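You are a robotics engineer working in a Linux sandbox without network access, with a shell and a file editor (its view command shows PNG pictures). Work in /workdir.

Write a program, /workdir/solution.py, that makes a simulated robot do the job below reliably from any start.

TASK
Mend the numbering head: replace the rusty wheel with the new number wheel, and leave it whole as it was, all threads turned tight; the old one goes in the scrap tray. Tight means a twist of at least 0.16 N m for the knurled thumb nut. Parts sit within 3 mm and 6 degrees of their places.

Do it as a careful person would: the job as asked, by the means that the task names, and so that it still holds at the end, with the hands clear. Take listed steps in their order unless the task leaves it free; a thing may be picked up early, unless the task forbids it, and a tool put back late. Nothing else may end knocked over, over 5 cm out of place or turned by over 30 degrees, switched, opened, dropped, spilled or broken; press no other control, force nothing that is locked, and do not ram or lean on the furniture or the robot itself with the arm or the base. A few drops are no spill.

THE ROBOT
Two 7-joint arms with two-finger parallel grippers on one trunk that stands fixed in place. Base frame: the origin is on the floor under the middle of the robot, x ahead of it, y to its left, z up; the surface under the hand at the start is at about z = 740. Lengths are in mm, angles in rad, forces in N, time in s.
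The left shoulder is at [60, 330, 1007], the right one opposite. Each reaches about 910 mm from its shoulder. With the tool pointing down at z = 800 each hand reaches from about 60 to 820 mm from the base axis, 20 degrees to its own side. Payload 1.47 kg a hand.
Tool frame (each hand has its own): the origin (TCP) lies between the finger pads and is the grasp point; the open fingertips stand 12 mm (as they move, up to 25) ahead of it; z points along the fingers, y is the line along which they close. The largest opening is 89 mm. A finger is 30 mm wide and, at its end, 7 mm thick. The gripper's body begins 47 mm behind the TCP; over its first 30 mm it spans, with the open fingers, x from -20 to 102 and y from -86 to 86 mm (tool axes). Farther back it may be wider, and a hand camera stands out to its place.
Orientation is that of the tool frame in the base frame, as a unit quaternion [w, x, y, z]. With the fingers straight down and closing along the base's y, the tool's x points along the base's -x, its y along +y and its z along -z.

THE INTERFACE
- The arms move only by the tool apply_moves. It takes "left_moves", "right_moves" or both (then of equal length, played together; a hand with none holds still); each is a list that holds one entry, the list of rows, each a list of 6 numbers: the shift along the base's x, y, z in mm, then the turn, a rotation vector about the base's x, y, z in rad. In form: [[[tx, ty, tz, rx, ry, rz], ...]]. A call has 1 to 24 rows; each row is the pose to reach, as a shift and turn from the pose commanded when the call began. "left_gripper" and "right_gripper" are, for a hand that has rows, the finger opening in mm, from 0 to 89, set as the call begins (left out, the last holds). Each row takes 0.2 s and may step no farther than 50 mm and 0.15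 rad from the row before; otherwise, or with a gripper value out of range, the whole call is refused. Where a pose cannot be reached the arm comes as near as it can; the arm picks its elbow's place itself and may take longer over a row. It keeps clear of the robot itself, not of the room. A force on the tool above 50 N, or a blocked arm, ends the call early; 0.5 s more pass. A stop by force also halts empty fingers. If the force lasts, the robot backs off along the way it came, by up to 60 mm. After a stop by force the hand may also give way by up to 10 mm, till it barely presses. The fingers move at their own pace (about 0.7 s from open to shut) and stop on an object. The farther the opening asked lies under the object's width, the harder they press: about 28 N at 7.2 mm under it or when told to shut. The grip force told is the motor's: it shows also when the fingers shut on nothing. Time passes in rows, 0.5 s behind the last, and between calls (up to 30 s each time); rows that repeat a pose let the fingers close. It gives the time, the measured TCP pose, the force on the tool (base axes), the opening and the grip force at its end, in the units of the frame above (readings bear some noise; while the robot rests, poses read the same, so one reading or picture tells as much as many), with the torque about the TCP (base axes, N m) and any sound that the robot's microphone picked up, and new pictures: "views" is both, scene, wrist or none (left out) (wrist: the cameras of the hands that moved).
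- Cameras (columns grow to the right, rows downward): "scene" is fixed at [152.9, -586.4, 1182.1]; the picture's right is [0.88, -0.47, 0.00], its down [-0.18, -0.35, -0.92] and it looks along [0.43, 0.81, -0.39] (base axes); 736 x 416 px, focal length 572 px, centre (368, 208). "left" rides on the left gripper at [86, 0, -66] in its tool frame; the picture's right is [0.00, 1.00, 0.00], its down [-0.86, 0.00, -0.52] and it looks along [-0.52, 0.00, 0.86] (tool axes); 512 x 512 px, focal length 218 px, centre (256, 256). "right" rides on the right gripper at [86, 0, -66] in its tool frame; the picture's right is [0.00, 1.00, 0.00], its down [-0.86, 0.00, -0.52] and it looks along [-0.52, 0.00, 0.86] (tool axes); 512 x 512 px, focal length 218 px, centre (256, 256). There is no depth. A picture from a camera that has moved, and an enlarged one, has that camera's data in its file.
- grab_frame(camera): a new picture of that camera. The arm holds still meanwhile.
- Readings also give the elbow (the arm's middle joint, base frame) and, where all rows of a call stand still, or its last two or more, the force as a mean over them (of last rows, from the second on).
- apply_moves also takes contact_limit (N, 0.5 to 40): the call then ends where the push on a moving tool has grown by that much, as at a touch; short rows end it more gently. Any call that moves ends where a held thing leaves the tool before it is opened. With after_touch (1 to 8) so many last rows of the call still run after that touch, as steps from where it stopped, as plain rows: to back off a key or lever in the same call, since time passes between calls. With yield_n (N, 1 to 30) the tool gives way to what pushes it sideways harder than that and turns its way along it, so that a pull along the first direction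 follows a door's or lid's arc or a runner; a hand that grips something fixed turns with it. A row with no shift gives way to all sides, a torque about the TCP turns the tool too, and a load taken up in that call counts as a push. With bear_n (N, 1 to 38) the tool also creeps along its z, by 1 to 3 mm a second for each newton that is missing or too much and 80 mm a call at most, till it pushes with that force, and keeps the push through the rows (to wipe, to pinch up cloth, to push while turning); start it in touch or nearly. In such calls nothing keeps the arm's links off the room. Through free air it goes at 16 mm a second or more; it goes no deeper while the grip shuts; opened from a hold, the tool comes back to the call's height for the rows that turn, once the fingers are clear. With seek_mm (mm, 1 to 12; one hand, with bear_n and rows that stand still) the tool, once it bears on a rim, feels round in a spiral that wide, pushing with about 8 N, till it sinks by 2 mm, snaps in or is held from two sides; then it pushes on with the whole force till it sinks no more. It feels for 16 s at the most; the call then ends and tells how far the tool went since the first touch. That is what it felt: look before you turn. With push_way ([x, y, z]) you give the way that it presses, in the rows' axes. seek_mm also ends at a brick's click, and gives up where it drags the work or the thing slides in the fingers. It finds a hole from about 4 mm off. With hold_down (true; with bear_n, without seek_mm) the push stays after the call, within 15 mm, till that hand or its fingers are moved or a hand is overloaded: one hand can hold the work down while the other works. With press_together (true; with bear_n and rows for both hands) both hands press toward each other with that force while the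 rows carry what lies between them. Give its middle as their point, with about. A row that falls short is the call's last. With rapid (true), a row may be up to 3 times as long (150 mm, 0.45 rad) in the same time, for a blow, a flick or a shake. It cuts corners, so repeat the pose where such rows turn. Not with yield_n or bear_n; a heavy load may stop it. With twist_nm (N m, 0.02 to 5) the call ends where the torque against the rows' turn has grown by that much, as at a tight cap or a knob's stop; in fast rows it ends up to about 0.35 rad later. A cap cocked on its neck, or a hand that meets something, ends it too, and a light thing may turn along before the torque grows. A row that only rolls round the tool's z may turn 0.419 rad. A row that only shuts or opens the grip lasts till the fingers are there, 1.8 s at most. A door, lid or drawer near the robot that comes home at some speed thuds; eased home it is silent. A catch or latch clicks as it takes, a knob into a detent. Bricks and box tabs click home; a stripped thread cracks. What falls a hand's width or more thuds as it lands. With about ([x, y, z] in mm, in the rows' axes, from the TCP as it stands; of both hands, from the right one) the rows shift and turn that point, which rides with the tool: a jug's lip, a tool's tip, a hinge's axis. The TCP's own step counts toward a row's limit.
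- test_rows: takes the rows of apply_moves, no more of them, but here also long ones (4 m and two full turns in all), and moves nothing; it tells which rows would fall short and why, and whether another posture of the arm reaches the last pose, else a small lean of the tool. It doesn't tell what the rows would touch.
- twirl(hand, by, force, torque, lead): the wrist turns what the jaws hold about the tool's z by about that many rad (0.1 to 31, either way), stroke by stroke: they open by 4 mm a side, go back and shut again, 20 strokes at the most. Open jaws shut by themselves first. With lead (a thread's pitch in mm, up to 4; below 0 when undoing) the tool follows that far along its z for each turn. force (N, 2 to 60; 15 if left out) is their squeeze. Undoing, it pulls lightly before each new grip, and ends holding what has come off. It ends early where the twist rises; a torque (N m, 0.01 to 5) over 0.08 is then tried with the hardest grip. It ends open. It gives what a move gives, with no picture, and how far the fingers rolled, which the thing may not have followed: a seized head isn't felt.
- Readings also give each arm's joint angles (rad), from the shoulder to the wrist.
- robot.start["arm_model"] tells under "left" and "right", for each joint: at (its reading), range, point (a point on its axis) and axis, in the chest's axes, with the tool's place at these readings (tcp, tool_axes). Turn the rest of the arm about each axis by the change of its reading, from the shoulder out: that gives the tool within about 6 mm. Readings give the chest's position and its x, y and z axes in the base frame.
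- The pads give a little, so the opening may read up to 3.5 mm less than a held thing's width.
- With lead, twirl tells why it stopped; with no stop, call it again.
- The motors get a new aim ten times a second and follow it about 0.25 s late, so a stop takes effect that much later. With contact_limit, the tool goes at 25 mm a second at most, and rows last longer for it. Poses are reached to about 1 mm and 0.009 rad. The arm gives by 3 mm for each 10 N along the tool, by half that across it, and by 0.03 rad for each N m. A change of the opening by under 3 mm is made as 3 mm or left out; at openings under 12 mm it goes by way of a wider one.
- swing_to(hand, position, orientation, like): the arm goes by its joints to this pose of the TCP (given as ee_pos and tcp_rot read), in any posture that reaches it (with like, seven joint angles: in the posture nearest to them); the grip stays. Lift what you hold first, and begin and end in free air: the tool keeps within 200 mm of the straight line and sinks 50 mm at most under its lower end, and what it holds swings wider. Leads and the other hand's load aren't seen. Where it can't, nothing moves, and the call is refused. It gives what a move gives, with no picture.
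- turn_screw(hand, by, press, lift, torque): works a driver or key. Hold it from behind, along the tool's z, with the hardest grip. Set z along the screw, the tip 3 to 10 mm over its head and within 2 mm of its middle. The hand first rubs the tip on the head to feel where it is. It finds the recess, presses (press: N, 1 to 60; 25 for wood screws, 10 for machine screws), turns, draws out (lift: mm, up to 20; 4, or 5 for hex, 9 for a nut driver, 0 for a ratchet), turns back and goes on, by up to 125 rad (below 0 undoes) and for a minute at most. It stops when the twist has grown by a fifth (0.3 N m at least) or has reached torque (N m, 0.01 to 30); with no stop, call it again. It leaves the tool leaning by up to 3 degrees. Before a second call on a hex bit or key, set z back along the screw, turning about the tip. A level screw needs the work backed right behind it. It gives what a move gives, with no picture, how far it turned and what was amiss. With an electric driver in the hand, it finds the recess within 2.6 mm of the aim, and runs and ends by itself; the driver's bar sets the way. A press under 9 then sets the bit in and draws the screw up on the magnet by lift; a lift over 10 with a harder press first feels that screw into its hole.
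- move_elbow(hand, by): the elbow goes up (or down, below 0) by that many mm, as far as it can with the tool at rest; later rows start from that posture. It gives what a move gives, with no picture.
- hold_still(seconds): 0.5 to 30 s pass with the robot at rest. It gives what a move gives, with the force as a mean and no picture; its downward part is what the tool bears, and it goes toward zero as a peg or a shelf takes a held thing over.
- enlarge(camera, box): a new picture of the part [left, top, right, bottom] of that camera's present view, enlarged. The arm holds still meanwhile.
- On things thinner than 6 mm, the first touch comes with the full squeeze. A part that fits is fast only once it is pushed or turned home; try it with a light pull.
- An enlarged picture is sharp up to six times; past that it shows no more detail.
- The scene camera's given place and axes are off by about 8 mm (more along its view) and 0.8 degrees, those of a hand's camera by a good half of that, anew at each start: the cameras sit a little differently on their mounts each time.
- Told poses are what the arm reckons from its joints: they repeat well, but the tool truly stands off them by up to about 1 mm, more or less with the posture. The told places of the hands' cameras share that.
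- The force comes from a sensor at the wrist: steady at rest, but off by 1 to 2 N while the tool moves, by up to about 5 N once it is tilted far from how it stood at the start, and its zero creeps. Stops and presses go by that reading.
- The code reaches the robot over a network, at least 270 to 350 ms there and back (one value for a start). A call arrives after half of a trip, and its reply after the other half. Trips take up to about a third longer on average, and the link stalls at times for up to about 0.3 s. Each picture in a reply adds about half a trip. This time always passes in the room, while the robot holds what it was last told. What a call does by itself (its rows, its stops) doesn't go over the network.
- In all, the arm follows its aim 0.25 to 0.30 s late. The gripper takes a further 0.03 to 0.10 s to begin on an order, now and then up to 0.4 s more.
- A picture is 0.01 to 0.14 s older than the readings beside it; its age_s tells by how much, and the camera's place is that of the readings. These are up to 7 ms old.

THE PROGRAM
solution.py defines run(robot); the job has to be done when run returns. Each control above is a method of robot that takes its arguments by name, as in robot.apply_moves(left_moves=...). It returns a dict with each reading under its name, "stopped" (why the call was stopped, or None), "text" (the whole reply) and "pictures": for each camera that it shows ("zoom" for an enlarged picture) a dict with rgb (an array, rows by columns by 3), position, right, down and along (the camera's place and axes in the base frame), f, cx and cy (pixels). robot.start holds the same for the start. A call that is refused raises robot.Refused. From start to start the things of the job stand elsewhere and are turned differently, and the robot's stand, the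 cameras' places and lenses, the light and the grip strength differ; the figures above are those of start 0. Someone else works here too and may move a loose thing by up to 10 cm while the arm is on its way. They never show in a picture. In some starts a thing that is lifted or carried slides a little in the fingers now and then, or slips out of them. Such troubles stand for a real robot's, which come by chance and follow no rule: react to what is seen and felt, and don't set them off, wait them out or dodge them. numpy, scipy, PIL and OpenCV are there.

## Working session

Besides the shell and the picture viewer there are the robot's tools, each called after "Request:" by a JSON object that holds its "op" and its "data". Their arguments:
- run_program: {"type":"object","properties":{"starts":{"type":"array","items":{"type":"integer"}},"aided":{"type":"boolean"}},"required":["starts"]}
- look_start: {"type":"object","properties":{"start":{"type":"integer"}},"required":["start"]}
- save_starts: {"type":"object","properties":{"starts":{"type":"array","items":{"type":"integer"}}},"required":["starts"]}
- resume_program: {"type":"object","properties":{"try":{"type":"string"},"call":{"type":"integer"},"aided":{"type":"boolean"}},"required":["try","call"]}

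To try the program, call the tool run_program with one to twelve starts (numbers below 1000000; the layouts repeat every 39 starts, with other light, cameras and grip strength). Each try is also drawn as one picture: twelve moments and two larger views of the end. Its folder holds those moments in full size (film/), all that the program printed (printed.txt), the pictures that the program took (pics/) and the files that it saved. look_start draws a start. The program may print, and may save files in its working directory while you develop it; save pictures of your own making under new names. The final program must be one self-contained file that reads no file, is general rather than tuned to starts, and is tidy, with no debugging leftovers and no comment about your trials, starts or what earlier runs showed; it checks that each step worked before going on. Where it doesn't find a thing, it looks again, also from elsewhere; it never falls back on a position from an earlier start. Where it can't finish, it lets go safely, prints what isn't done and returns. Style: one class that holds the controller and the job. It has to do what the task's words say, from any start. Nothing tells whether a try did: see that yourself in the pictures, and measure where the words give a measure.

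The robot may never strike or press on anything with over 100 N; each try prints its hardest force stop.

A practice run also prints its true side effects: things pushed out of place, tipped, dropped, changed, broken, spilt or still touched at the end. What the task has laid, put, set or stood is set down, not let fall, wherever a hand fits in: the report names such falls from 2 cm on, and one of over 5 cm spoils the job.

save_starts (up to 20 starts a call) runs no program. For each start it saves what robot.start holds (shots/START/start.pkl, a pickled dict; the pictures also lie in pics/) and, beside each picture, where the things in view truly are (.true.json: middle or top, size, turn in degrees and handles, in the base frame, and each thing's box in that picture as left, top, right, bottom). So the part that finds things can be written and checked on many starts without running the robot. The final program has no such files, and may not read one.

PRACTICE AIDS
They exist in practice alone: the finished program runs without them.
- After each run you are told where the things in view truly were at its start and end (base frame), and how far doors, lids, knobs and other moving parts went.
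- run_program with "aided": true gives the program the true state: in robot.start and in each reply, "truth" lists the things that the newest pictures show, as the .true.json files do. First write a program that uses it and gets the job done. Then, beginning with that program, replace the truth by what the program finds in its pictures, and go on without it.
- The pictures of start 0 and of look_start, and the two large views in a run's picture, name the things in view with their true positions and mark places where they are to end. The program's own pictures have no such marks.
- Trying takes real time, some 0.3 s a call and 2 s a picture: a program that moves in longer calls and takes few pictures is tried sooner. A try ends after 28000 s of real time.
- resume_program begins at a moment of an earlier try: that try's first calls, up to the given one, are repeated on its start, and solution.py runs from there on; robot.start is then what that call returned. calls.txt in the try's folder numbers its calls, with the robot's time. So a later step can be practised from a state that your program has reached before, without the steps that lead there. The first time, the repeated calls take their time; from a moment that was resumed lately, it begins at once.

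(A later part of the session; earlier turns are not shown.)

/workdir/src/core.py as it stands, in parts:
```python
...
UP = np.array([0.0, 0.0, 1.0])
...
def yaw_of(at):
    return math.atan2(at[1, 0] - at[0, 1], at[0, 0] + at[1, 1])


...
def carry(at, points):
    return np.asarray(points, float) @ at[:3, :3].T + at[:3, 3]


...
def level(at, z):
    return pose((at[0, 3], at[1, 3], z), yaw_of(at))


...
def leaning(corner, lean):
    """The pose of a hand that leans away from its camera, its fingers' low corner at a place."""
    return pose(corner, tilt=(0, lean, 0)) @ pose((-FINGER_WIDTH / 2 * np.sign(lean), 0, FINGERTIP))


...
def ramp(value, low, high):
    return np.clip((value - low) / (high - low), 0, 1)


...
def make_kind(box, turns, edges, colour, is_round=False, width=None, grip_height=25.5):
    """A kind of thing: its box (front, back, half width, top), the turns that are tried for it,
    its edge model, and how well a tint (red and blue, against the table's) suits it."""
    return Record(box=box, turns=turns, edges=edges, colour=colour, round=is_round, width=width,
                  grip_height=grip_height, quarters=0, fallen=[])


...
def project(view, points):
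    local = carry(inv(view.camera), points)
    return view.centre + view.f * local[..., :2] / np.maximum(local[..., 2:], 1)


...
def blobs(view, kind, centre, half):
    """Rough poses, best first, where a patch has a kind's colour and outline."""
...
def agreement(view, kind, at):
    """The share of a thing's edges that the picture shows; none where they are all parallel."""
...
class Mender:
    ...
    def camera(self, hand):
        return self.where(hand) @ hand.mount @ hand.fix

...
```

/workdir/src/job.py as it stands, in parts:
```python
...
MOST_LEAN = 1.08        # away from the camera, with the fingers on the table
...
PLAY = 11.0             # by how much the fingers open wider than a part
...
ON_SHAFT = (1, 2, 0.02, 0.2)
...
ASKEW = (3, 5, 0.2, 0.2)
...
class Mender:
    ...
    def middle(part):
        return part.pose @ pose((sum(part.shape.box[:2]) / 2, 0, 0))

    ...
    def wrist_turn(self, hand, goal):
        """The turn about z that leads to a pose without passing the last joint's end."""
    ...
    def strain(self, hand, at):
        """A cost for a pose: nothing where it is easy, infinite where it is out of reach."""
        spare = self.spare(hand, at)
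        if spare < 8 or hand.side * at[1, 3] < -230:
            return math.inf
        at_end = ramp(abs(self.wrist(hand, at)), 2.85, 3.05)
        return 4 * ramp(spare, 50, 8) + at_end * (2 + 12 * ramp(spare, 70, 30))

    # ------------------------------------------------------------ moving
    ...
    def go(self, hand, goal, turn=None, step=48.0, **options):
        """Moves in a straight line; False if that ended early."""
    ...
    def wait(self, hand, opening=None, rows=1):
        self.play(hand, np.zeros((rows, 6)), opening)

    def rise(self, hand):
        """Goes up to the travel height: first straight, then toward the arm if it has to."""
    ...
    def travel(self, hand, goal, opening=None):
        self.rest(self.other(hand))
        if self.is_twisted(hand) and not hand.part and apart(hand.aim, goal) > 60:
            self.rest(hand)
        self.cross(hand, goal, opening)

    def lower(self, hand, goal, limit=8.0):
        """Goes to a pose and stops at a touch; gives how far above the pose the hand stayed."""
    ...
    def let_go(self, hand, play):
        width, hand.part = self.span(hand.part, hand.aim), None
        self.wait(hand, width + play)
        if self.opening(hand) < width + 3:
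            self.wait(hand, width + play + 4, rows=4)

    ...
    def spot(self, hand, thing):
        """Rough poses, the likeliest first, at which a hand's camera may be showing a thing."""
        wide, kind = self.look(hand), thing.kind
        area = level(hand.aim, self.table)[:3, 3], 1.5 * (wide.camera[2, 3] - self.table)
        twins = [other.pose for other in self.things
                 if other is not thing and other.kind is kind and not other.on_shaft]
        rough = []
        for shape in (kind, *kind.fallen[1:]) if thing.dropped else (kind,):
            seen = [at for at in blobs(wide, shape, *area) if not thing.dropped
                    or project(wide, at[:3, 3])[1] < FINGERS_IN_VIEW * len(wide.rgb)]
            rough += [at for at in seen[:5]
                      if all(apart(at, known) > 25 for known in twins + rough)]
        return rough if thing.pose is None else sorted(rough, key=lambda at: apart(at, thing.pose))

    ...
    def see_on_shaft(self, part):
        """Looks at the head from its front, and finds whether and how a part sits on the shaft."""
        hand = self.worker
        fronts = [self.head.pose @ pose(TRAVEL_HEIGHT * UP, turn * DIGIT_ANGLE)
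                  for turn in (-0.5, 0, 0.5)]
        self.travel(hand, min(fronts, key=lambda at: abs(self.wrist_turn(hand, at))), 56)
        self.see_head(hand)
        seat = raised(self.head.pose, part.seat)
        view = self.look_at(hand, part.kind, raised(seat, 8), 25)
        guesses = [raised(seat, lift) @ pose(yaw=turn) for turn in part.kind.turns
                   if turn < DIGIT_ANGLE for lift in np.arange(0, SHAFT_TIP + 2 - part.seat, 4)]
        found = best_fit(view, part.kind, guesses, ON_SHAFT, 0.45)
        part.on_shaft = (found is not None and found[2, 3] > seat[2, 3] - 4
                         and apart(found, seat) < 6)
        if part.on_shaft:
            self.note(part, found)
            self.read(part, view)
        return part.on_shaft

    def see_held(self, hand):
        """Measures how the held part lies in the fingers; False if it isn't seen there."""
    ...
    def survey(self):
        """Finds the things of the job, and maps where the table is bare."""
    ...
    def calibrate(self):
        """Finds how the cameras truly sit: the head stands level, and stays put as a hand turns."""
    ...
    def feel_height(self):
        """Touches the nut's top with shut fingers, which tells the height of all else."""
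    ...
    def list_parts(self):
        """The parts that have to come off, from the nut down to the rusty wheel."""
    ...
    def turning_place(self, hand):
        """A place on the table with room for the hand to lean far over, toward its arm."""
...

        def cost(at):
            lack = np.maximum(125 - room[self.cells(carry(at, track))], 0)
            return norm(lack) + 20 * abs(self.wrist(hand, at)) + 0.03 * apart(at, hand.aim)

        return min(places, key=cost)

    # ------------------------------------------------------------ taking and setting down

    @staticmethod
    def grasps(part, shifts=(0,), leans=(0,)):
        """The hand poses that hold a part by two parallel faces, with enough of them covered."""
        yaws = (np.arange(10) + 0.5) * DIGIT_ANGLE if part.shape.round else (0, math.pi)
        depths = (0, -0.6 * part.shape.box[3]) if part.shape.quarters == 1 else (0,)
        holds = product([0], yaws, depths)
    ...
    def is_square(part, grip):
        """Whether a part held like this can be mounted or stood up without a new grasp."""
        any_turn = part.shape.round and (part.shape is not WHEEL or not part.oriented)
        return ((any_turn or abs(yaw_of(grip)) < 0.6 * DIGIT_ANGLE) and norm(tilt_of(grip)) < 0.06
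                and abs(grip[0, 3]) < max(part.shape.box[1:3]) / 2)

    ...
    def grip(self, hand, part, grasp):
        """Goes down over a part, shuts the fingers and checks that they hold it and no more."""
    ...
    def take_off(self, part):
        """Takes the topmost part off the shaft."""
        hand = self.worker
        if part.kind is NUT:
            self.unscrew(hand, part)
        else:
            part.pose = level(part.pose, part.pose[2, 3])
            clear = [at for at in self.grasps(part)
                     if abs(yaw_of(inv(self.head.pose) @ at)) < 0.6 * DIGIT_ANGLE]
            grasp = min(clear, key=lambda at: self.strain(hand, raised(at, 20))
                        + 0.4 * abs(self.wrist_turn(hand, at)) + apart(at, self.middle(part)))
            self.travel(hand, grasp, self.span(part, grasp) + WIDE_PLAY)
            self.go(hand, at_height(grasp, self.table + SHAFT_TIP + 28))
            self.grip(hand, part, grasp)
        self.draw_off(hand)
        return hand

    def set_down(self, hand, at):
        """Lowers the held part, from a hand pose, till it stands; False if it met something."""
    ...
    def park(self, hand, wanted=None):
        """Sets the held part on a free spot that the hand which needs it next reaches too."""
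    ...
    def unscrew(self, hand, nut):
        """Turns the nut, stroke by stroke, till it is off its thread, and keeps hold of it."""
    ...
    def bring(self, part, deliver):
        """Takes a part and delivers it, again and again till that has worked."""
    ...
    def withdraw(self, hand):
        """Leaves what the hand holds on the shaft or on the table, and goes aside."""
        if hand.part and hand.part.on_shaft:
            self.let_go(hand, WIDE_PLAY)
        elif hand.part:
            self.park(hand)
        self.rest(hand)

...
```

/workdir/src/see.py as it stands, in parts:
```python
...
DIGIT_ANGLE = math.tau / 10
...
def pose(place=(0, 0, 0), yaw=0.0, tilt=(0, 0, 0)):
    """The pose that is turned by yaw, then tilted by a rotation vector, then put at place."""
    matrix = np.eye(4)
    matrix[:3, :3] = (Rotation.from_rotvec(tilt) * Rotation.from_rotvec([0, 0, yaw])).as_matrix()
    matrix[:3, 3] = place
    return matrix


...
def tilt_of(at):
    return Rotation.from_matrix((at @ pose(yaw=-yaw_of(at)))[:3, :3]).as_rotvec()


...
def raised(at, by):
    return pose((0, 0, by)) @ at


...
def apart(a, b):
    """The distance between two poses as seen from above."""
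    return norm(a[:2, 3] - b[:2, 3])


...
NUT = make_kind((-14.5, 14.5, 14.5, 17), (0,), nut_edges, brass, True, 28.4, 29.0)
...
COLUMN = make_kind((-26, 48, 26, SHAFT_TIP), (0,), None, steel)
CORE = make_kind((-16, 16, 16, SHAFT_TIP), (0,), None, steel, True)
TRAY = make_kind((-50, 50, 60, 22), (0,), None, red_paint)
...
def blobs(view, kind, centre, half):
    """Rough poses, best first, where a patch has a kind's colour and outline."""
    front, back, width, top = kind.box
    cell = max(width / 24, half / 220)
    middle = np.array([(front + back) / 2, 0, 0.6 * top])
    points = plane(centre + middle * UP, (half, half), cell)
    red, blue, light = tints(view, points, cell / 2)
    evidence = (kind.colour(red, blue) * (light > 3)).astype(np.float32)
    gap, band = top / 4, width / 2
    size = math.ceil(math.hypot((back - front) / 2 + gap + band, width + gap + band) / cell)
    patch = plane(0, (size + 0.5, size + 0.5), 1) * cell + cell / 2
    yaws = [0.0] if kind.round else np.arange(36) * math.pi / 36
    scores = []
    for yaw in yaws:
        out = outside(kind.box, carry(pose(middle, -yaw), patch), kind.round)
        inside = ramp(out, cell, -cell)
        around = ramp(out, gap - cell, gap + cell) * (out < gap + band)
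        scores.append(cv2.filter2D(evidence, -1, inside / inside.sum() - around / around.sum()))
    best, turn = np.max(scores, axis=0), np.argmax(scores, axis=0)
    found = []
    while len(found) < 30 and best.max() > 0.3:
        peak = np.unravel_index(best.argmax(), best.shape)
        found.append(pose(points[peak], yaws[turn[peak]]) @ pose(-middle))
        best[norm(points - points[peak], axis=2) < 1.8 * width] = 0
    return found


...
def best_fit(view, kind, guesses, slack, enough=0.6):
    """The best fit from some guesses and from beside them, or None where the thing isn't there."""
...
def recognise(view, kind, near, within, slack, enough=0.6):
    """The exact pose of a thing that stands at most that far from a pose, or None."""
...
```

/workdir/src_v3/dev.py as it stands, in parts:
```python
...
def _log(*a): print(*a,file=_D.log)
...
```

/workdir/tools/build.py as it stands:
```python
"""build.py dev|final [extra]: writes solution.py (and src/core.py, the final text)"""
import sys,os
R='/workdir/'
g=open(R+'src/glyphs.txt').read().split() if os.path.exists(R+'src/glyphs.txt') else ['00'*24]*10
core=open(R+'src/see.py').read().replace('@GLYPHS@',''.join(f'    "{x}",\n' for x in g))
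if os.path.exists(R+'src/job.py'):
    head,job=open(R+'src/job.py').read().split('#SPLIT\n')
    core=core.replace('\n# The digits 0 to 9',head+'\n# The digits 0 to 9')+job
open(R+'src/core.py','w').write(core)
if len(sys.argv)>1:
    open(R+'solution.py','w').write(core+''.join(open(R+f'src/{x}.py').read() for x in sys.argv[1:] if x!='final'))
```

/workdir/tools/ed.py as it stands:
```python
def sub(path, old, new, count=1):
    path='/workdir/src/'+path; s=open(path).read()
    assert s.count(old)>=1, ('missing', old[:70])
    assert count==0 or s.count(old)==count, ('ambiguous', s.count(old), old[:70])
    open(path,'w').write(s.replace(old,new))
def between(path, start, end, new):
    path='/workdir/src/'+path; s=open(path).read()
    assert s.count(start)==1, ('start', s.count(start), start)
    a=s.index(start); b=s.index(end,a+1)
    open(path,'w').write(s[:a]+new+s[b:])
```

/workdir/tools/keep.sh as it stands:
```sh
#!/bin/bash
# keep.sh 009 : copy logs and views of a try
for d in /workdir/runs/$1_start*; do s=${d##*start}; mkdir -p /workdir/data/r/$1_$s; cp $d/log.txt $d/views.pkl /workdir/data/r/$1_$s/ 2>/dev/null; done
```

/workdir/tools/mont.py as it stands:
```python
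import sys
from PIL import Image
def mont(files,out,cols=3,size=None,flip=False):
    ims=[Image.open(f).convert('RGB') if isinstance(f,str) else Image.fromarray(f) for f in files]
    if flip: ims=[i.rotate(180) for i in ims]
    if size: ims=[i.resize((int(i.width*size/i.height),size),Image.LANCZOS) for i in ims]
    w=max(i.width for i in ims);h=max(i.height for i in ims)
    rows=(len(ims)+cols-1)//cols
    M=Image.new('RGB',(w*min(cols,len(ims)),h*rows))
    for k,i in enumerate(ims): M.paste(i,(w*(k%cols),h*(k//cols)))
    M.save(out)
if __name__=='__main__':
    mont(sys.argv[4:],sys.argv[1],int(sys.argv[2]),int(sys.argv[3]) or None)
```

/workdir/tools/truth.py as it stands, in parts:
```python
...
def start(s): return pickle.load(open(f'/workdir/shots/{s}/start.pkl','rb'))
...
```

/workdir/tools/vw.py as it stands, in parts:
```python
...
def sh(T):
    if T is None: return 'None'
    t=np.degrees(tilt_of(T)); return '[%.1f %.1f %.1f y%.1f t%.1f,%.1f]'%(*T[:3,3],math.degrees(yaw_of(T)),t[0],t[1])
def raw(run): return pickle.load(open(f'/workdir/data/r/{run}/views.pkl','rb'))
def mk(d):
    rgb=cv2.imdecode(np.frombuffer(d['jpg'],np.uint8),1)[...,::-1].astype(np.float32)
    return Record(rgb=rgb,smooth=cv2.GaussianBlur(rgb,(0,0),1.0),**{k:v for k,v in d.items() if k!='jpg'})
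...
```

```bash
cd /workdir && cat > /tmp/t2.py <<'E'
import sys,time; sys.path.insert(0,'/workdir/tools')
from vw import *
R=raw('030_12')['views']
tr=[t for d in R[146:160] for t in (d['truth'] or []) if 'plate' in t['name']][-1]; print(tr)
for hw,top in ((5,36),(7,36)):
  S=make_kind((-18,48,hw,top),(0,),None,steel)
  for p in range(144,218):
    d=R[p]
    if not d['stack'].endswith('spot'): continue
    v=mk(d); area=level(d['hand'],740)[:3,3],1.5*(v.camera[2,3]-740)
    b=[at for at in blobs(v,S,*area) if project(v,at[:3,3])[1]<.56*512]
    print(hw,p,len(b),[(int(norm(carry(at,[15,0,0])[:2]-tr['centre'][:2])),int(math.degrees(yaw_of(at)))) for at in b[:6]])
E
python3 /tmp/t2.py
```

```text
{'name': 'end plate', 'centre': [456.0, -161.0, 758.0], 'size': [36.0, 66.0, 8.0], 'yaw': -168.0, 'tilt': 90, 'foot_top_z': [740.0, 776.0]}
5 147 14 [(2, 105), (8, 105), (123, 115), (133, 50), (11, 105), (126, 105)]
5 150 15 [(2, 105), (6, 105), (11, 105), (122, 105), (160, 15), (15, 105)]
5 154 19 [(262, 85), (268, 80), (256, 85), (115, 109), (129, 175), (469, 29)]
5 160 24 [(1, 105), (9, 105), (9, 105), (122, 109), (18, 105), (18, 105)]
5 166 26 [(422, 89), (432, 89), (413, 89), (442, 95), (8, 105), (451, 80)]
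5 172 11 [(599, 119), (597, 85), (607, 80), (703, 170), (608, 125), (591, 115)]
5 178 12 [(4, 105), (121, 115), (297, 74), (290, 74), (305, 74), (5, 105)]
5 184 16 [(691, 170), (689, 135), (691, 175), (540, 160), (546, 5), (691, 170)]
5 190 22 [(463, 80), (453, 80), (790, 175), (472, 85), (496, 85), (481, 80)]
5 196 5 [(4, 105), (6, 105), (159, 20), (123, 109), (14, 105)]
5 199 9 [(604, 170), (639, 119), (437, 155), (427, 155), (411, 155), (612, 175)]
5 205 6 [(3, 105), (13, 105), (123, 115), (9, 105), (148, 25), (159, 25)]
5 211 2 [(620, 74), (609, 74)]
5 217 10 [(3, 105), (122, 109), (9, 105), (12, 105), (579, 115), (626, 119)]
7 147 10 [(125, 109), (131, 45), (0, 105), (121, 125), (144, 20), (119, 125)]
7 150 16 [(122, 109), (1, 105), (165, 9), (147, 15), (174, 175), (135, 34)]
7 154 17 [(130, 0), (262, 85), (466, 29), (137, 40), (457, 80), (272, 80)]
7 160 23 [(1, 105), (123, 115), (205, 50), (208, 15), (188, 80), (344, 0)]
7 166 25 [(432, 85), (447, 85), (417, 85), (459, 100), (470, 74), (546, 40)]
7 172 17 [(602, 119), (603, 85), (703, 170), (615, 74), (590, 80), (891, 70)]
7 178 14 [(121, 115), (292, 74), (300, 74), (282, 74), (303, 89), (179, 149)]
7 184 20 [(540, 160), (688, 140), (967, 70), (544, 74), (693, 170), (550, 20)]
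7 190 18 [(456, 74), (433, 74), (494, 85), (468, 74), (479, 74), (792, 0)]
7 196 7 [(157, 20), (124, 109), (1, 105), (143, 45), (148, 175), (130, 54)]
7 199 6 [(436, 149), (639, 125), (407, 149), (421, 155), (655, 115), (448, 155)]
7 205 7 [(124, 109), (3, 105), (299, 165), (302, 85), (178, 175), (173, 34)]
7 211 7 [(611, 74), (643, 115), (349, 160), (625, 70), (501, 74), (583, 85)]
7 217 13 [(122, 109), (3, 105), (579, 115), (622, 119), (611, 115), (152, 105)]
```

```bash
cd /workdir && cat > /tmp/e1.py <<'E'
import sys; sys.path.insert(0,'/workdir/tools')
from ed import *
sub('see.py','''CORE = make_kind(''','''PLATE_ON_EDGE = make_kind((-18, 48, 5, 36), (0,), None, steel)
CORE = make_kind(''')
sub('see.py','axis=2) < 1.8 * width] = 0','axis=2) < max(1.8 * width, 25)] = 0')
sub('job.py','''        for shape in (kind, *kind.fallen[1:]) if thing.dropped else (kind,):
''','''        for shape in (kind, *(kind.fallen[1:] or [PLATE_ON_EDGE])) if thing.dropped else (kind,):
''')
sub('job.py','''        found = best_fit(view, part.kind, guesses, ON_SHAFT, 0.45)
        part.on_shaft = (found is not None and found[2, 3] > seat[2, 3] - 4
                         and apart(found, seat) < 6)
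''','''        found = best_fit(view, part.kind, guesses, ON_SHAFT, 0.6 if part.dropped else 0.45)
        if found is None and part.dropped:
            found = recognise(view, part.kind, raised(seat, 8), 30, ASKEW, 0.62)
        part.on_shaft = found is not None and found[2, 3] > seat[2, 3] - 4
''')
sub('job.py','''        if part.kind is NUT:
            self.unscrew(hand, part)
        else:
            part.pose = level(part.pose, part.pose[2, 3])
            clear = [at for at in self.grasps(part)
                     if abs(yaw_of(inv(self.head.pose) @ at)) < 0.6 * DIGIT_ANGLE]
            grasp = min(clear, key=lambda at: self.strain(hand, raised(at, 20))
                        + 0.4 * abs(self.wrist_turn(hand, at)) + apart(at, self.middle(part)))
''','''
        def cost(at):
            skew = max(abs(yaw_of(inv(self.head.pose) @ at)) - 0.6 * DIGIT_ANGLE, 0)
            return (100 * skew + apart(at, self.middle(part)) + self.strain(hand, raised(at, 20))
                    + 0.4 * abs(self.wrist_turn(hand, at)))

        if part.kind is NUT and apart(part.pose, self.head.pose) < 4:
            self.unscrew(hand, part)
        else:
            if norm(tilt_of(part.pose)) < 0.1:
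                part.pose = level(part.pose, part.pose[2, 3])
            grasp = min(self.grasps(part), key=cost)
''')
E
python3 /tmp/e1.py; grep -h -A1 "see_on_shaft>look_at" data/r/0[23]*/log.txt | grep FIT | awk '{print $3, $4, ($6=="None")}' | sort | awk '{k=$1" "substr($2,1,4)" "$3; c[k]++} END{for(k in c) print k,c[k]}' | sort
```

```text
NUT q0.1 1 15
NUT q0.2 1 1
NUT q0.9 0 13
NUT q1.0 0 63
PLATE q0.1 1 5
PLATE q0.2 1 19
PLATE q0.3 1 4
PLATE q0.5 0 2
PLATE q0.6 0 6
PLATE q0.7 0 30
PLATE q0.8 0 35
RUSTY q0.2 1 1
RUSTY q0.7 0 14
RUSTY q0.8 0 25
WHEEL q0.2 1 21
WHEEL q0.3 1 23
WHEEL q0.4 1 2
WHEEL q0.7 0 2
WHEEL q0.8 0 77
WHEEL q0.9 0 31
```

```bash
cd /workdir && python3 - <<'E'
import sys; sys.path.insert(0,'/workdir/tools')
from ed import *
sub('job.py','0.6 if part.dropped else 0.45)','0.45)')
E
grep -B1 -E "FIT .* PLATE q0.[56]" data/r/0[23]*/log.txt | grep -A1 "see_on_shaft>look_at" | sed -E 's/data.r.//; s/ +/ /g' | cut -c1-220 | head -30; cat src/exp3.py
```

```text
023_38/log.txt-142 LOOK p42 r find>find>see_on_shaft>look_at ('end plate', [620.0, -283.0, 836.0], -143.0, 1)
023_38/log.txt: FIT p42 PLATE q0.68 n42 [611.3 -269.6 833.0 y-53.2 t0.8,1.4]
--
023_4/log.txt-130 LOOK p27 r find>find>see_on_shaft>look_at ('end plate', [653.0, -3.0, 836.0], -122.0, 1)
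023_4/log.txt: FIT p27 PLATE q0.68 n42 [639.6 4.7 830.5 y-31.8 t0.4,0.4]
--
029_32/log.txt-179 LOOK p64 l find>find>see_on_shaft>look_at ('end plate', [686.0, 174.0, 836.0], -51.0, 1) ('knurled t', [693.0, 177.0, 848.0], -43.0, 1)
029_32/log.txt: FIT p64 PLATE q0.62 n42 [674.4 163.5 830.4 y39.3 t-0.5,0.4]
--
029_37/log.txt-260 LOOK p63 r find>find>see_on_shaft>look_at ('end plate', [682.0, -317.0, 836.0], 178.0, 1)
029_37/log.txt: FIT p63 PLATE q0.62 n42 [681.3 -303.0 830.4 y-91.8 t-0.2,-0.2]
--
030_12/log.txt-84 LOOK p23 r find>find>see_on_shaft>look_at ('end plate', [551.0, -68.0, 836.0], -163.0, 1)
030_12/log.txt: FIT p23 PLATE q0.68 n42 [546.5 -54.3 830.4 y-72.9 t-0.2,0.2]
--
030_25/log.txt-416 LOOK p120 r find>find>see_on_shaft>look_at ('end plate', [461.0, -195.0, 845.0], -122.0, 9)
030_25/log.txt: FIT p120 PLATE q0.58 n42 [449.6 -187.3 842.1 y-33.2 t-3.0,-0.9]
--
030_25/log.txt-448 LOOK p128 r find>find>see_on_shaft>look_at ('end plate', [461.0, -196.0, 845.0], -128.0, 12)
030_25/log.txt: FIT p128 PLATE q0.51 n42 [449.3 -188.2 841.1 y-36.1 t-2.9,0.2]
--
030_34/log.txt-77 LOOK p17 r find>find>see_on_shaft>look_at ('end plate', [613.0, -3.0, 836.0], -121.0, 1)
030_34/log.txt: FIT p17 PLATE q0.68 n42 [601.3 4.8 831.2 y-30.3 t-0.1,0.6]

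class Exp(Dev):
    """drops parts round the head and the tray"""
    def true(s,part):
        for cam in ('scene','left','right'):
            for t in s.robot.grab_frame(camera=cam).get('truth',[]):
                if 'centre' in t and t['name'][:3]==part.name.replace('thumb','knurl')[:3]:
                    c=carry(inv((s.tray if part.kind is RUSTY else s.head).pose),t['centre']); return '%.0f,%.0f,%.0f/%.0f'%(*c,t['tilt'])
    def got(s,hand):
        part=hand.part
        if hand is s.worker and s.see_held(hand) and s.is_square(part,hand.grip): return True
        s.park(hand); return False
    def drop(s,hand,rng):
        part=hand.part; a=rng.uniform(0,math.tau); r=rng.uniform(15,95); c=s.head.pose
        if part.kind is RUSTY: c,r=s.tray.pose,rng.uniform(35,75)
        at=s.with_wrist(hand,c@pose((r*math.cos(a),r*math.sin(a),TRAVEL_HEIGHT)),rng.uniform(-2.7,2.7))
        if rng.random()<0.5: at=pose(at[:3,3],yaw_of(s.head.pose))
        try:
            s.travel(hand,at); at=hand.aim; hand.part=None; part.dropped=True
            if rng.random()<0.5: s.go(hand,s.within_reach(hand,pose((*rng.uniform(-70,70,2),0))@at),opening=part.kind.width+15)
            else: s.wait(hand,part.kind.width+15)
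            part.on_shaft=apart(part.pose,s.head.pose)<40; s.wait(hand,rows=4)
        except InterruptedError: pass
        t=s.true(part); _log('== DROP',part.name,t); _D.events.clear(); s.blocked.clear(); part.drags=0; print(t,end=' ')
    def series(s,part,n,rng):
        print(part.name[:3],end=': ')
        try:
            for k in range(n):
                if part.kind is RUSTY:
                    s.in_tray=lambda p:False; s.bring(part,lambda h:s.drop(h,rng) or True); del s.in_tray; s.bring(part,s.scrap); print('>',s.true(part),end=' ')
                else:
                    if k==0: s.bring(part,s.got)
                    s.drop(s.worker,rng); s.bring(part,s.got)
                print(f'ok{len(_D.events) or ""};',end=' ')
            if part.kind is not RUSTY: s.bring(part,s.park)
        except RuntimeError as e:
            print('FAIL',_D.calls,str(e)[-22:]); _log('== FAIL',e); vars(s).pop('in_tray',0)
            for h in s.hands: s.withdraw(h)
    def mend(s):
        s.survey(); s.calibrate(); s.feel_height(); rng=np.random.default_rng(int(s.head.pose[0,3]*1000))
        nut,plate,top,rusty=s.list_parts()
        s.series(nut,4,rng); s.bring(plate,s.park); s.bring(top,s.park); s.series(rusty,3,rng); s.series(s.new,5,rng)
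        print(); _D.events.clear(); s.to_do=[]; raise RuntimeError('end')
Dev=Exp
```

```bash
cd /workdir && python3 - <<'E'
import pickle,numpy as np
from scipy.spatial.transform import Rotation as R
s=pickle.load(open('shots/0/start.pkl','rb')); m=s['arm_model']['left']
np.set_printoptions(suppress=True,precision=2)
print(m['range'])
P=np.array(m['point']);A=np.array(m['axis']);q=m['at']
for j in (2.4,2.6,2.8,m['range'][3][1]):
    w=P[3]+R.from_rotvec(A[3]*(j-q[3])).apply(P[5]-P[3]); print(j,np.linalg.norm(w-P[0]))
E
grep -n "out of reach" data/r/030_25/log.txt | head -5 | cut -c1-260
```

```text
[[-3.05433, 3.05433], [-2.02458, 2.05949], [-3.05433, 3.05433], [-0.05236, 3.15905], [-3.05433, 3.05433], [-1.65806, 3.10669], [-3.05433, 3.05433]]
2.4 353.37132662264486
2.6 298.05719107419753
2.8 240.2378512773219
3.15905 133.94898734926355
1066:659 1234s l pick_up>pick_up [215.7 275.3 796.7 y-137.7 t0.3,0.2] aim[0. 0. 0.] F[ 0.2 -0.1  1.2] M0.0 o40.0 j-1.4,3.2,1.91  left hand out of reach, approached as far as the arm can: row 1 (row 1: joint 2, 4 at its end (1 is at the sho
1067:660 1236s l pick_up>pick_up>grip>descend>lower [215.6 275.5 795.8 y-137.7 t0.1,0.1] aim[0. 0. 0.] F[0.2 0.3 1.3] M0.0 o40.0 j-1.4,3.2,1.90  left hand out of reach, approached as far as the arm can: row 1 (row 1: joint 2, 4 at its end (1 is at the sho
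1068:661 1237s l pick_up>pick_up>grip>descend>lower [215.9 275.5 794.7 y-137.7 t0.1,0.1] aim[0. 0. 0.] F[ 0.2 -0.1  1.1] M0.0 o40.0 j-1.5,3.2,1.90  left hand out of reach, approached as far as the arm can: row 1 (row 1: joint 2, 4 at its end (1 is at the sho
1089:670 1255s l pick_up>pick_up>grip>descend>lower [218.7 284.6 795.9 y-137.8 t0.1,0.3] aim[0. 0. 0.] F[0.3 0.  1.2] M0.0 o40.0 j-1.4,3.2,1.85  left hand out of reach, approached as far as the arm can: row 1 (row 1: joint 2, 4 at its end (1 is at the sho
1090:671 1256s l pick_up>pick_up>grip>descend>lower [219.8 284.8 794.9 y-137.7 t0.1,0.3] aim[0. 0. 0.] F[ 0.4 -0.2  0.8] M-0.01 o40.0 j-1.5,3.2,1.84  left hand out of reach, approached as far as the arm can: row 1 (row 1: joint 2, 4 at its end (1 is at the sho
```

```bash
cd /workdir && python3 tools/build.py && cat > /tmp/t3.py <<'E'
import sys,time,glob; sys.path.insert(0,'/workdir/tools')
from vw import *
from multiprocessing import Pool
cv2.setNumThreads(1)
def job(run):
    out=[]
    try: R=raw(run)['views']
    except Exception: return out
    for p,d in enumerate(R):
        if not d['stack'].endswith('see_on_shaft>look_at') or not d['fits'] or d['fits'][0][3] is not None: continue
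        v=mk(d); name=d['fits'][0][0]; k=getattr(core,name); seat=d['fits'][0][1][0]
        f=recognise(v,k,raised(seat,8),30,ASKEW,0.45)
        if f is None: out.append(None); continue
        out.append((run,p,name,'q%.2f'%agreement(v,k,f),sh(inv(seat)@f)))
    return out
runs=sorted(os.path.basename(r) for r in glob.glob('/workdir/data/r/0[23]*'))
with Pool(4) as P: res=sum(P.map(job,runs),[])
print(len(res),sum(r is None for r in res))
for r in res:
    if r and (float(r[4].split()[2])>-8 ): print(*r)
E
OMP_NUM_THREADS=1 python3 /tmp/t3.py
```

```text
91 39
020_0 20 PLATE q0.48 [-11.3 9.6 -6.2 y-72.1 t-67.2,-58.0]
020_0 51 WHEEL q0.49 [-31.7 -7.4 3.8 y-18.7 t-24.4,34.9]
020_13 32 PLATE q0.46 [-28.7 0.4 -4.0 y2.2 t5.8,-18.0]
020_13 42 WHEEL q0.46 [-7.7 -6.0 10.0 y0.8 t2.5,-51.1]
020_2 60 WHEEL q0.49 [-7.8 7.7 10.2 y72.8 t4.8,-54.2]
022_14 58 PLATE q0.48 [-37.0 5.7 19.4 y-14.5 t16.3,53.0]
023_3 50 WHEEL q0.54 [-14.1 -5.1 9.0 y37.1 t25.1,-7.6]
028_27 29 PLATE q0.46 [-13.9 -8.5 23.8 y-177.2 t5.3,-83.6]
029_1 115 WHEEL q0.49 [-13.4 -4.1 9.0 y9.1 t21.5,-6.8]
029_1 144 WHEEL q0.53 [-13.4 -5.8 9.9 y-7.9 t-17.8,-14.0]
029_10 120 WHEEL q0.57 [-23.4 -3.3 15.3 y11.0 t45.2,-73.7]
029_10 136 WHEEL q0.57 [-10.0 -2.2 6.2 y-5.6 t-18.3,-29.4]
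029_17 82 WHEEL q0.51 [-12.8 -9.9 19.3 y38.0 t-73.8,-3.3]
029_17 105 WHEEL q0.51 [-10.4 5.0 6.8 y50.6 t17.8,-27.8]
029_17 119 WHEEL q0.50 [-9.4 6.3 9.6 y42.5 t9.2,-43.9]
029_17 145 WHEEL q0.47 [-8.3 0.3 -0.2 y36.7 t12.6,-5.2]
029_23 138 WHEEL q0.53 [-3.0 1.4 -7.5 y36.4 t-0.3,3.6]
029_28 108 WHEEL q0.52 [-8.9 7.1 13.7 y37.8 t0.2,-50.6]
029_28 131 WHEEL q0.59 [1.6 0.0 0.4 y35.5 t-0.5,-32.4]
029_32 35 NUT q0.98 [20.5 -2.5 0.1 y-38.3 t-0.1,1.7]
029_32 124 WHEEL q0.55 [-7.8 -6.1 9.2 y-37.6 t-1.8,-48.0]
029_32 174 WHEEL q0.60 [-8.2 0.6 2.7 y-2.3 t4.5,-29.2]
029_37 122 WHEEL q0.49 [-4.4 0.5 -4.8 y106.4 t2.0,5.6]
029_37 133 WHEEL q0.47 [-8.9 0.4 5.1 y108.2 t-31.2,-23.1]
029_37 150 WHEEL q0.48 [-5.9 1.9 11.1 y103.8 t-61.2,-36.7]
029_5 156 WHEEL q0.51 [-11.4 7.9 13.1 y14.8 t75.3,6.0]
030_12 47 WHEEL q0.48 [-5.9 1.8 -1.9 y76.9 t2.9,5.3]
030_12 81 WHEEL q0.49 [-9.5 6.1 10.2 y84.5 t9.3,-43.1]
030_12 99 WHEEL q0.51 [-18.1 -5.2 14.9 y77.7 t26.3,4.5]
030_12 112 WHEEL q0.48 [-3.3 -2.4 -1.2 y93.3 t-20.4,-44.9]
030_12 121 WHEEL q0.49 [-5.5 3.9 9.2 y103.5 t-7.9,-56.2]
030_19 45 WHEEL q0.50 [-8.6 1.4 3.8 y-1.4 t-7.7,5.2]
030_19 57 WHEEL q0.53 [-8.4 -4.6 5.5 y-36.6 t-4.9,-33.9]
030_19 70 WHEEL q0.53 [-9.2 7.5 15.1 y0.9 t0.9,-51.6]
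030_19 94 WHEEL q0.53 [-8.2 -4.8 4.0 y-2.7 t-17.5,-29.4]
030_19 131 PLATE q0.81 [0.3 0.4 7.1 y-9.9 t7.3,-9.6]
030_25 43 WHEEL q0.53 [-11.4 -5.1 7.3 y38.6 t10.3,7.8]
030_25 57 WHEEL q0.51 [-13.7 2.6 9.9 y70.0 t-22.5,-5.8]
030_25 81 WHEEL q0.55 [-12.1 -1.8 7.2 y56.1 t39.7,-11.5]
030_3 42 WHEEL q0.52 [-8.7 -7.1 8.8 y33.1 t-2.4,-41.4]
030_3 58 WHEEL q0.49 [-9.1 -11.5 9.2 y47.2 t-72.0,13.4]
030_3 97 WHEEL q0.52 [-8.0 6.8 10.6 y36.8 t13.5,-52.5]
030_3 137 PLATE q0.92 [2.1 -0.4 16.8 y1.3 t-3.1,17.8]
030_34 50 WHEEL q0.50 [-11.5 -0.4 8.1 y57.7 t31.2,-21.0]
030_34 117 WHEEL q0.49 [-5.9 -5.0 14.3 y63.0 t12.5,-64.1]
030_34 131 WHEEL q0.52 [-10.0 6.9 7.0 y56.3 t14.9,-32.6]
030_34 165 PLATE q0.51 [-14.0 -6.6 18.7 y-179.5 t-2.2,-85.6]
030_7 40 WHEEL q0.56 [-5.1 -0.1 -5.3 y-17.5 t0.6,5.6]
030_7 67 WHEEL q0.55 [-10.9 1.1 5.6 y6.6 t11.2,-24.2]
030_7 83 WHEEL q0.55 [-10.0 6.5 9.7 y5.8 t10.3,-41.8]
030_7 115 WHEEL q0.51 [-14.9 7.4 12.6 y1.2 t19.2,-32.4]
030_7 157 PLATE q0.81 [0.5 -0.5 6.3 y9.7 t-7.2,-9.6]
```

```bash
cd /workdir && python3 - <<'E'
import sys; sys.path.insert(0,'/workdir/tools')
from ed import *
sub('job.py','raised(seat, 8), 30, ASKEW, 0.62)','raised(seat, 8), 30, ASKEW, 0.7)')
sub('job.py','''        return 4 * ramp(spare, 50, 8) + at_end * (2 + 12 * ramp(spare, 70, 30))
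''','''        stretched, folded = ramp(spare, 50, 8), ramp(spare, 440, 500)
        return 4 * stretched + 60 * folded + at_end * (2 + 12 * ramp(spare, 70, 30))
''')
E
cat > src/exp5.py <<'E'

class Exp(Dev):
    """stands the plate on its edge; drops it over the shaft"""
    def true(s,part):
        for cam in (s.worker.name,'scene'):
            T=[t for t in s.robot.grab_frame(camera=cam).get('truth',[]) if 'centre' in t and t['name'][:7]==part.name.replace('thumb n','knurled')[:7]]
            if T: return '%.0f,%.0f,%.0f/%.0f'%(*carry(inv(s.head.pose),T[0]['centre']),T[0]['tilt'])
    def got(s,hand):
        part=hand.part
        if hand is s.worker and s.see_held(hand) and s.is_square(part,hand.grip): return True
        s.park(hand); return False
    def told(s,part):
        t=s.true(part); _log('== DROP',part.name,t); _D.events.clear(); s.blocked.clear(); part.drags=0; print(t,end=' '); return True
    def drop(s,hand):
        part,rng=hand.part,s.rng
        a=rng.uniform(0,math.tau); r=rng.uniform(0,3.3)**2
        if part.kind is NUT: a,r=rng.normal(0,.3),rng.uniform(10,25)
        at=s.head.pose@pose((r*math.cos(a),r*math.sin(a),0),rng.normal(0,.25))@inv(hand.grip); s.travel(hand,at)
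        s.go(hand,raised(hand.aim,-rng.uniform(0,14)-8*(part.kind is NUT))); hand.part=None; part.dropped=part.on_shaft=True; s.wait(hand,part.kind.width+15,rows=6)
        return s.told(part)
    def edge(s,hand):
        part=hand.part
        if not s.got(hand): return False
        place=s.turning_place(hand)
        at=min([place@pose(yaw=w*math.pi/2)@pose((-15,0,0))@inv(hand.grip) for w in(1,-1)],key=lambda a:abs(s.wrist_turn(hand,a)))
        s.set_down(hand,at)
        e=place@pose((-18,0,0)); grasp=e@leaning((22,0,1.3),MOST_LEAN)@pose(-3*UP)
        s.travel(hand,grasp,80); s.go(hand,raised(grasp,25)); s.grip(hand,part,grasp)
        tipped=e@pose(tilt=(0,-math.pi/2,0))@inv(e)@grasp
        s.go(hand,raised(grasp,18)); s.go(hand,raised(tipped,18)); s.lower(hand,raised(tipped,-3),5)
        s.let_go(hand,PLAY); s.rise(hand); part.dropped=True; part.pose=level(pose(s.rng.normal(0,25,3))@part.pose,s.table)
        return s.told(part)
    def series(s,part,acts):
        print(part.name[:3],end=': ')
        try:
            for act in acts:
                s.bring(part,lambda h:s.got(h) and act(h)); s.bring(part,s.got); print(f'ok{len(_D.events) or ""};',end=' ')
            s.bring(part,s.park)
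        except RuntimeError as e:
            print('FAIL',_D.calls,str(e)[-22:]); _log('== FAIL',e)
            for h in s.hands: s.withdraw(h)
    def mend(s):
        s.survey(); s.calibrate(); s.feel_height(); s.rng=np.random.default_rng(int(s.head.pose[0,3]*1000))
        nut,plate,top,rusty=s.list_parts()
        s.series(nut,[s.drop]*2); s.series(plate,[s.drop]*7+[s.edge]*2)
        print(); _D.events.clear(); s.to_do=[]; raise RuntimeError('end')
Dev=Exp
E
python3 tools/build.py dev exp5
```

```text
(no output)
```

Request:
{"op": "run_program", "data": {"starts": [3,7,12,19,25,34], "aided": true}}

```text
start 3: the program ran to its end; ended at 1999 s after 748 calls; force stops 0; side effects: none; picture: runs/031_start3/film.png
truly, at the start (base frame, mm): numbering head stand middle [574.0, -139.0, 796.0], turned -124.0 degrees; number wheel middle [567.0, -135.0, 778.0], turned -124.0 degrees; number wheel middle [567.0, -135.0, 790.0], turned -124.0 degrees; number wheel middle [567.0, -135.0, 802.0], turned -124.0 degrees; new number wheel middle [618.0, -388.0, 746.0], turned -147.0 degrees; number wheel middle [567.0, -135.0, 826.0], turned -124.0 degrees; end plate middle [580.0, -143.0, 836.0], turned -124.0 degrees; knurled thumb nut middle [567.0, -135.0, 849.0], turned -124.0 degrees; rusty wheel middle [567.0, -135.0, 814.0], turned -124.0 degrees; scrap top [635.0, 99.0, 744.0], turned -76.0 degrees; scrap tray middle [635.0, 99.0, 751.0], turned -76.0 degrees
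truly, at the end (base frame, mm): numbering head stand middle [574.0, -139.0, 796.0], turned -124.0 degrees; number wheel middle [567.0, -135.0, 778.0], turned -124.0 degrees; number wheel middle [567.0, -135.0, 790.0], turned -124.0 degrees; number wheel middle [567.0, -135.0, 802.0], turned -124.0 degrees; new number wheel middle [618.0, -388.0, 746.0], turned -147.0 degrees; number wheel middle [567.0, -135.0, 826.0], turned -124.0 degrees; end plate middle [603.0, -84.0, 782.0], turned -94.0 degrees; knurled thumb nut middle [487.0, -263.0, 748.0], turned -126.0 degrees; rusty wheel middle [567.0, -135.0, 814.0], turned -124.0 degrees; scrap top [635.0, 99.0, 744.0], turned -76.0 degrees
thu: 23,-3,107/1 ok; 22,9,107/1 ok; end: None ok; 1,62,41/90 FAIL 746 nger where it was seen

Stopped: end. Not done: .

start 7: the program ran to its end; ended at 658 s after 355 calls; force stops 0; side effects: none; picture: runs/031_start7/film.png
truly, at the start (base frame, mm): numbering head stand middle [685.0, 60.0, 796.0], turned -69.0 degrees; number wheel middle [677.0, 57.0, 778.0], turned -69.0 degrees; number wheel middle [677.0, 57.0, 790.0], turned -69.0 degrees; number wheel middle [677.0, 57.0, 802.0], turned -69.0 degrees; new number wheel middle [701.0, -168.0, 746.0], turned 129.0 degrees; number wheel middle [677.0, 57.0, 826.0], turned -69.0 degrees; end plate middle [691.0, 62.0, 836.0], turned -69.0 degrees; knurled thumb nut middle [677.0, 57.0, 849.0], turned -69.0 degrees; rusty wheel middle [677.0, 57.0, 814.0], turned -69.0 degrees; scrap top [663.0, 236.0, 744.0], turned -84.0 degrees; scrap tray middle [663.0, 236.0, 751.0], turned -84.0 degrees
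truly, at the end (base frame, mm): numbering head stand middle [685.0, 60.0, 796.0], turned -69.0 degrees; number wheel middle [677.0, 57.0, 778.0], turned -69.0 degrees; number wheel middle [677.0, 57.0, 790.0], turned -69.0 degrees; number wheel middle [677.0, 57.0, 802.0], turned -69.0 degrees; new number wheel middle [701.0, -168.0, 746.0], turned 129.0 degrees; number wheel middle [677.0, 57.0, 826.0], turned -69.0 degrees; end plate middle [690.0, 65.0, 846.0], turned -60.0 degrees; knurled thumb nut middle [686.0, 74.0, 857.0], turned -83.0 degrees; rusty wheel middle [677.0, 57.0, 814.0], turned -69.0 degrees; scrap top [663.0, 236.0, 744.0], turned -84.0 degrees
thu: 13,-5,110/18 FAIL 204 s way to the thumb nut
end: 14,2,105/11 FAIL 354  is nowhere to be seen

Stopped: end. Not done: .

start 12: the program ran to its end; ended at 1476 s after 644 calls; force stops 0; side effects: none; picture: runs/031_start12/film.png
truly, at the start (base frame, mm): numbering head stand middle [548.0, -62.0, 796.0], turned -163.0 degrees; number wheel middle [546.0, -54.0, 778.0], turned -163.0 degrees; number wheel middle [546.0, -54.0, 790.0], turned -163.0 degrees; number wheel middle [546.0, -54.0, 802.0], turned -163.0 degrees; new number wheel middle [633.0, -316.0, 746.0], turned 26.0 degrees; number wheel middle [546.0, -54.0, 826.0], turned -163.0 degrees; end plate middle [551.0, -68.0, 836.0], turned -163.0 degrees; knurled thumb nut middle [546.0, -54.0, 849.0], turned -163.0 degrees; rusty wheel middle [546.0, -54.0, 814.0], turned -163.0 degrees; scrap top [705.0, 140.0, 744.0], turned -100.0 degrees; scrap tray middle [705.0, 140.0, 751.0], turned -100.0 degrees; numbering head leaflet middle [856.0, -297.0, 873.0], turned -109.0 degrees
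truly, at the end (base frame, mm): 
thu: 22,5,108/1 ok; 25,-9,114/91 FAIL 141  is nowhere to be seen
end: 118,-6,4/180 ok; 161,68,4/0 ok; 39,-65,28/180 ok; 57,117,4/0 ok1; 2,40,33/12 ok2; 46,59,28/180 ok; 113,-111,4/0 ok; -164,-129,18/90 ok1; -175,-113,18/90 ok3; 
Stopped: end. Not done: .

start 19: the program ran to its end; ended at 708 s after 356 calls; force stops 0; side effects: none; picture: runs/031_start19/film.png
truly, at the start (base frame, mm): numbering head stand middle [611.0, -26.0, 796.0], turned -66.0 degrees; number wheel middle [604.0, -29.0, 778.0], turned -66.0 degrees; number wheel middle [604.0, -29.0, 790.0], turned -66.0 degrees; number wheel middle [604.0, -29.0, 802.0], turned -66.0 degrees; new number wheel middle [633.0, -236.0, 746.0], turned 123.0 degrees; number wheel middle [604.0, -29.0, 826.0], turned -66.0 degrees; end plate middle [618.0, -23.0, 836.0], turned -66.0 degrees; knurled thumb nut middle [604.0, -29.0, 849.0], turned -66.0 degrees; rusty wheel middle [604.0, -29.0, 814.0], turned -66.0 degrees; scrap top [589.0, 184.0, 744.0], turned -88.0 degrees; scrap tray middle [589.0, 184.0, 751.0], turned -88.0 degrees
truly, at the end (base frame, mm): numbering head stand middle [611.0, -26.0, 796.0], turned -66.0 degrees; number wheel middle [604.0, -29.0, 778.0], turned -66.0 degrees; number wheel middle [604.0, -29.0, 790.0], turned -66.0 degrees; number wheel middle [604.0, -29.0, 802.0], turned -66.0 degrees; new number wheel middle [633.0, -236.0, 746.0], turned 123.0 degrees; number wheel middle [604.0, -29.0, 826.0], turned -67.0 degrees; end plate middle [620.0, -25.0, 849.0], turned -70.0 degrees; knurled thumb nut middle [468.0, -96.0, 748.0], turned -71.0 degrees; rusty wheel middle [604.0, -29.0, 814.0], turned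 -66.0 degrees; scrap top [589.0, 184.0, 744.0], turned -88.0 degrees
thu: 26,-1,108/1 ok; 14,3,111/18 ok; end: -7,-40,32/14 ok2; 49,-146,4/0 ok; 16,-2,109/28 FAIL 355 s way to the end plate

Stopped: end. Not done: .

start 25: the program ran to its end; ended at 643 s after 302 calls; force stops 0; side effects: none; picture: runs/031_start25/film.png
truly, at the start (base frame, mm): numbering head stand middle [455.0, -192.0, 796.0], turned -133.0 degrees; number wheel middle [449.0, -187.0, 778.0], turned -133.0 degrees; number wheel middle [449.0, -187.0, 790.0], turned -133.0 degrees; number wheel middle [449.0, -187.0, 802.0], turned -133.0 degrees; new number wheel middle [675.0, -44.0, 746.0], turned -167.0 degrees; number wheel middle [449.0, -187.0, 826.0], turned -133.0 degrees; end plate middle [460.0, -197.0, 836.0], turned -133.0 degrees; knurled thumb nut middle [449.0, -187.0, 849.0], turned -133.0 degrees; rusty wheel middle [449.0, -187.0, 814.0], turned -133.0 degrees; scrap top [560.0, 84.0, 744.0], turned -90.0 degrees; scrap tray middle [560.0, 84.0, 751.0], turned -90.0 degrees
truly, at the end (base frame, mm): numbering head stand middle [455.0, -192.0, 796.0], turned -133.0 degrees; number wheel middle [449.0, -187.0, 778.0], turned -133.0 degrees; number wheel middle [449.0, -187.0, 790.0], turned -133.0 degrees; number wheel middle [449.0, -187.0, 802.0], turned -133.0 degrees; new number wheel middle [675.0, -44.0, 746.0], turned -167.0 degrees; number wheel middle [449.0, -187.0, 826.0], turned -133.0 degrees; end plate middle [421.0, -227.0, 782.0], turned 8.0 degrees; knurled thumb nut middle [558.0, -80.0, 748.0], turned 131.0 degrees; rusty wheel middle [449.0, -187.0, 814.0], turned -133.0 degrees; scrap top [560.0, 84.0, 744.0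], turned -90.0 degrees
thu: 16,-3,112/18 ok; 125,-147,16/90 ok1; end: 5,-47,42/90 FAIL 301  is nowhere to be seen

Stopped: end. Not done: .

start 34: the program ran to its end; ended at 1316 s after 614 calls; force stops 0; side effects: none; picture: runs/031_start34/film.png
truly, at the start (base frame, mm): numbering head stand middle [607.0, 1.0, 796.0], turned -121.0 degrees; number wheel middle [600.0, 5.0, 778.0], turned -121.0 degrees; number wheel middle [600.0, 5.0, 790.0], turned -121.0 degrees; number wheel middle [600.0, 5.0, 802.0], turned -121.0 degrees; new number wheel middle [600.0, -199.0, 746.0], turned 74.0 degrees; number wheel middle [600.0, 5.0, 826.0], turned -121.0 degrees; end plate middle [613.0, -3.0, 836.0], turned -121.0 degrees; knurled thumb nut middle [600.0, 5.0, 849.0], turned -121.0 degrees; rusty wheel middle [600.0, 5.0, 814.0], turned -121.0 degrees; scrap top [658.0, 166.0, 744.0], turned -95.0 degrees; scrap tray middle [658.0, 166.0, 751.0], turned -95.0 degrees; numbering head leaflet middle [835.0, -245.0, 873.0], turned -98.0 degrees
truly, at the end (base frame, mm): 
thu: 19,11,108/1 ok; 23,-0,108/1 ok; end: None ok1; 29,61,28/0 ok; 20,-39,33/14 ok1; -7,144,8/0 ok4; 74,107,4/180 ok; 14,-2,106/172 ok; 30,-34,34/168 ok; -192,-50,18/90 ok1; -193,-49,18/90 ok; 
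Stopped: end. Not done: .
```

```bash
cd /workdir && bash tools/keep.sh 031; for s in 3 7 19 25; do echo "== $s"; grep -nE "DROP|FAIL" data/r/031_$s/log.txt | cut -c1-120; done
```

```text
== 3
108:== DROP thumb nut 23,-3,107/1
132:== DROP thumb nut 22,9,107/1
178:== DROP end plate None
247:== DROP end plate 1,62,41/90
1362:== FAIL the end plate is no longer where it was seen
== 7
88:== DROP thumb nut 13,-5,110/18
315:== FAIL the hand met something on its way to the thumb nut
338:== DROP end plate 14,2,105/11
617:== FAIL the end plate is nowhere to be seen
== 19
88:== DROP thumb nut 26,-1,108/1
113:== DROP thumb nut 14,3,111/18
175:== DROP end plate -7,-40,32/14
288:== DROP end plate 49,-146,4/0
363:== DROP end plate 16,-2,109/28
574:== FAIL the hand met something on its way to the end plate
== 25
90:== DROP thumb nut 16,-3,112/18
114:== DROP thumb nut 125,-147,16/90
209:== DROP end plate 5,-47,42/90
507:== FAIL the end plate is nowhere to be seen
```

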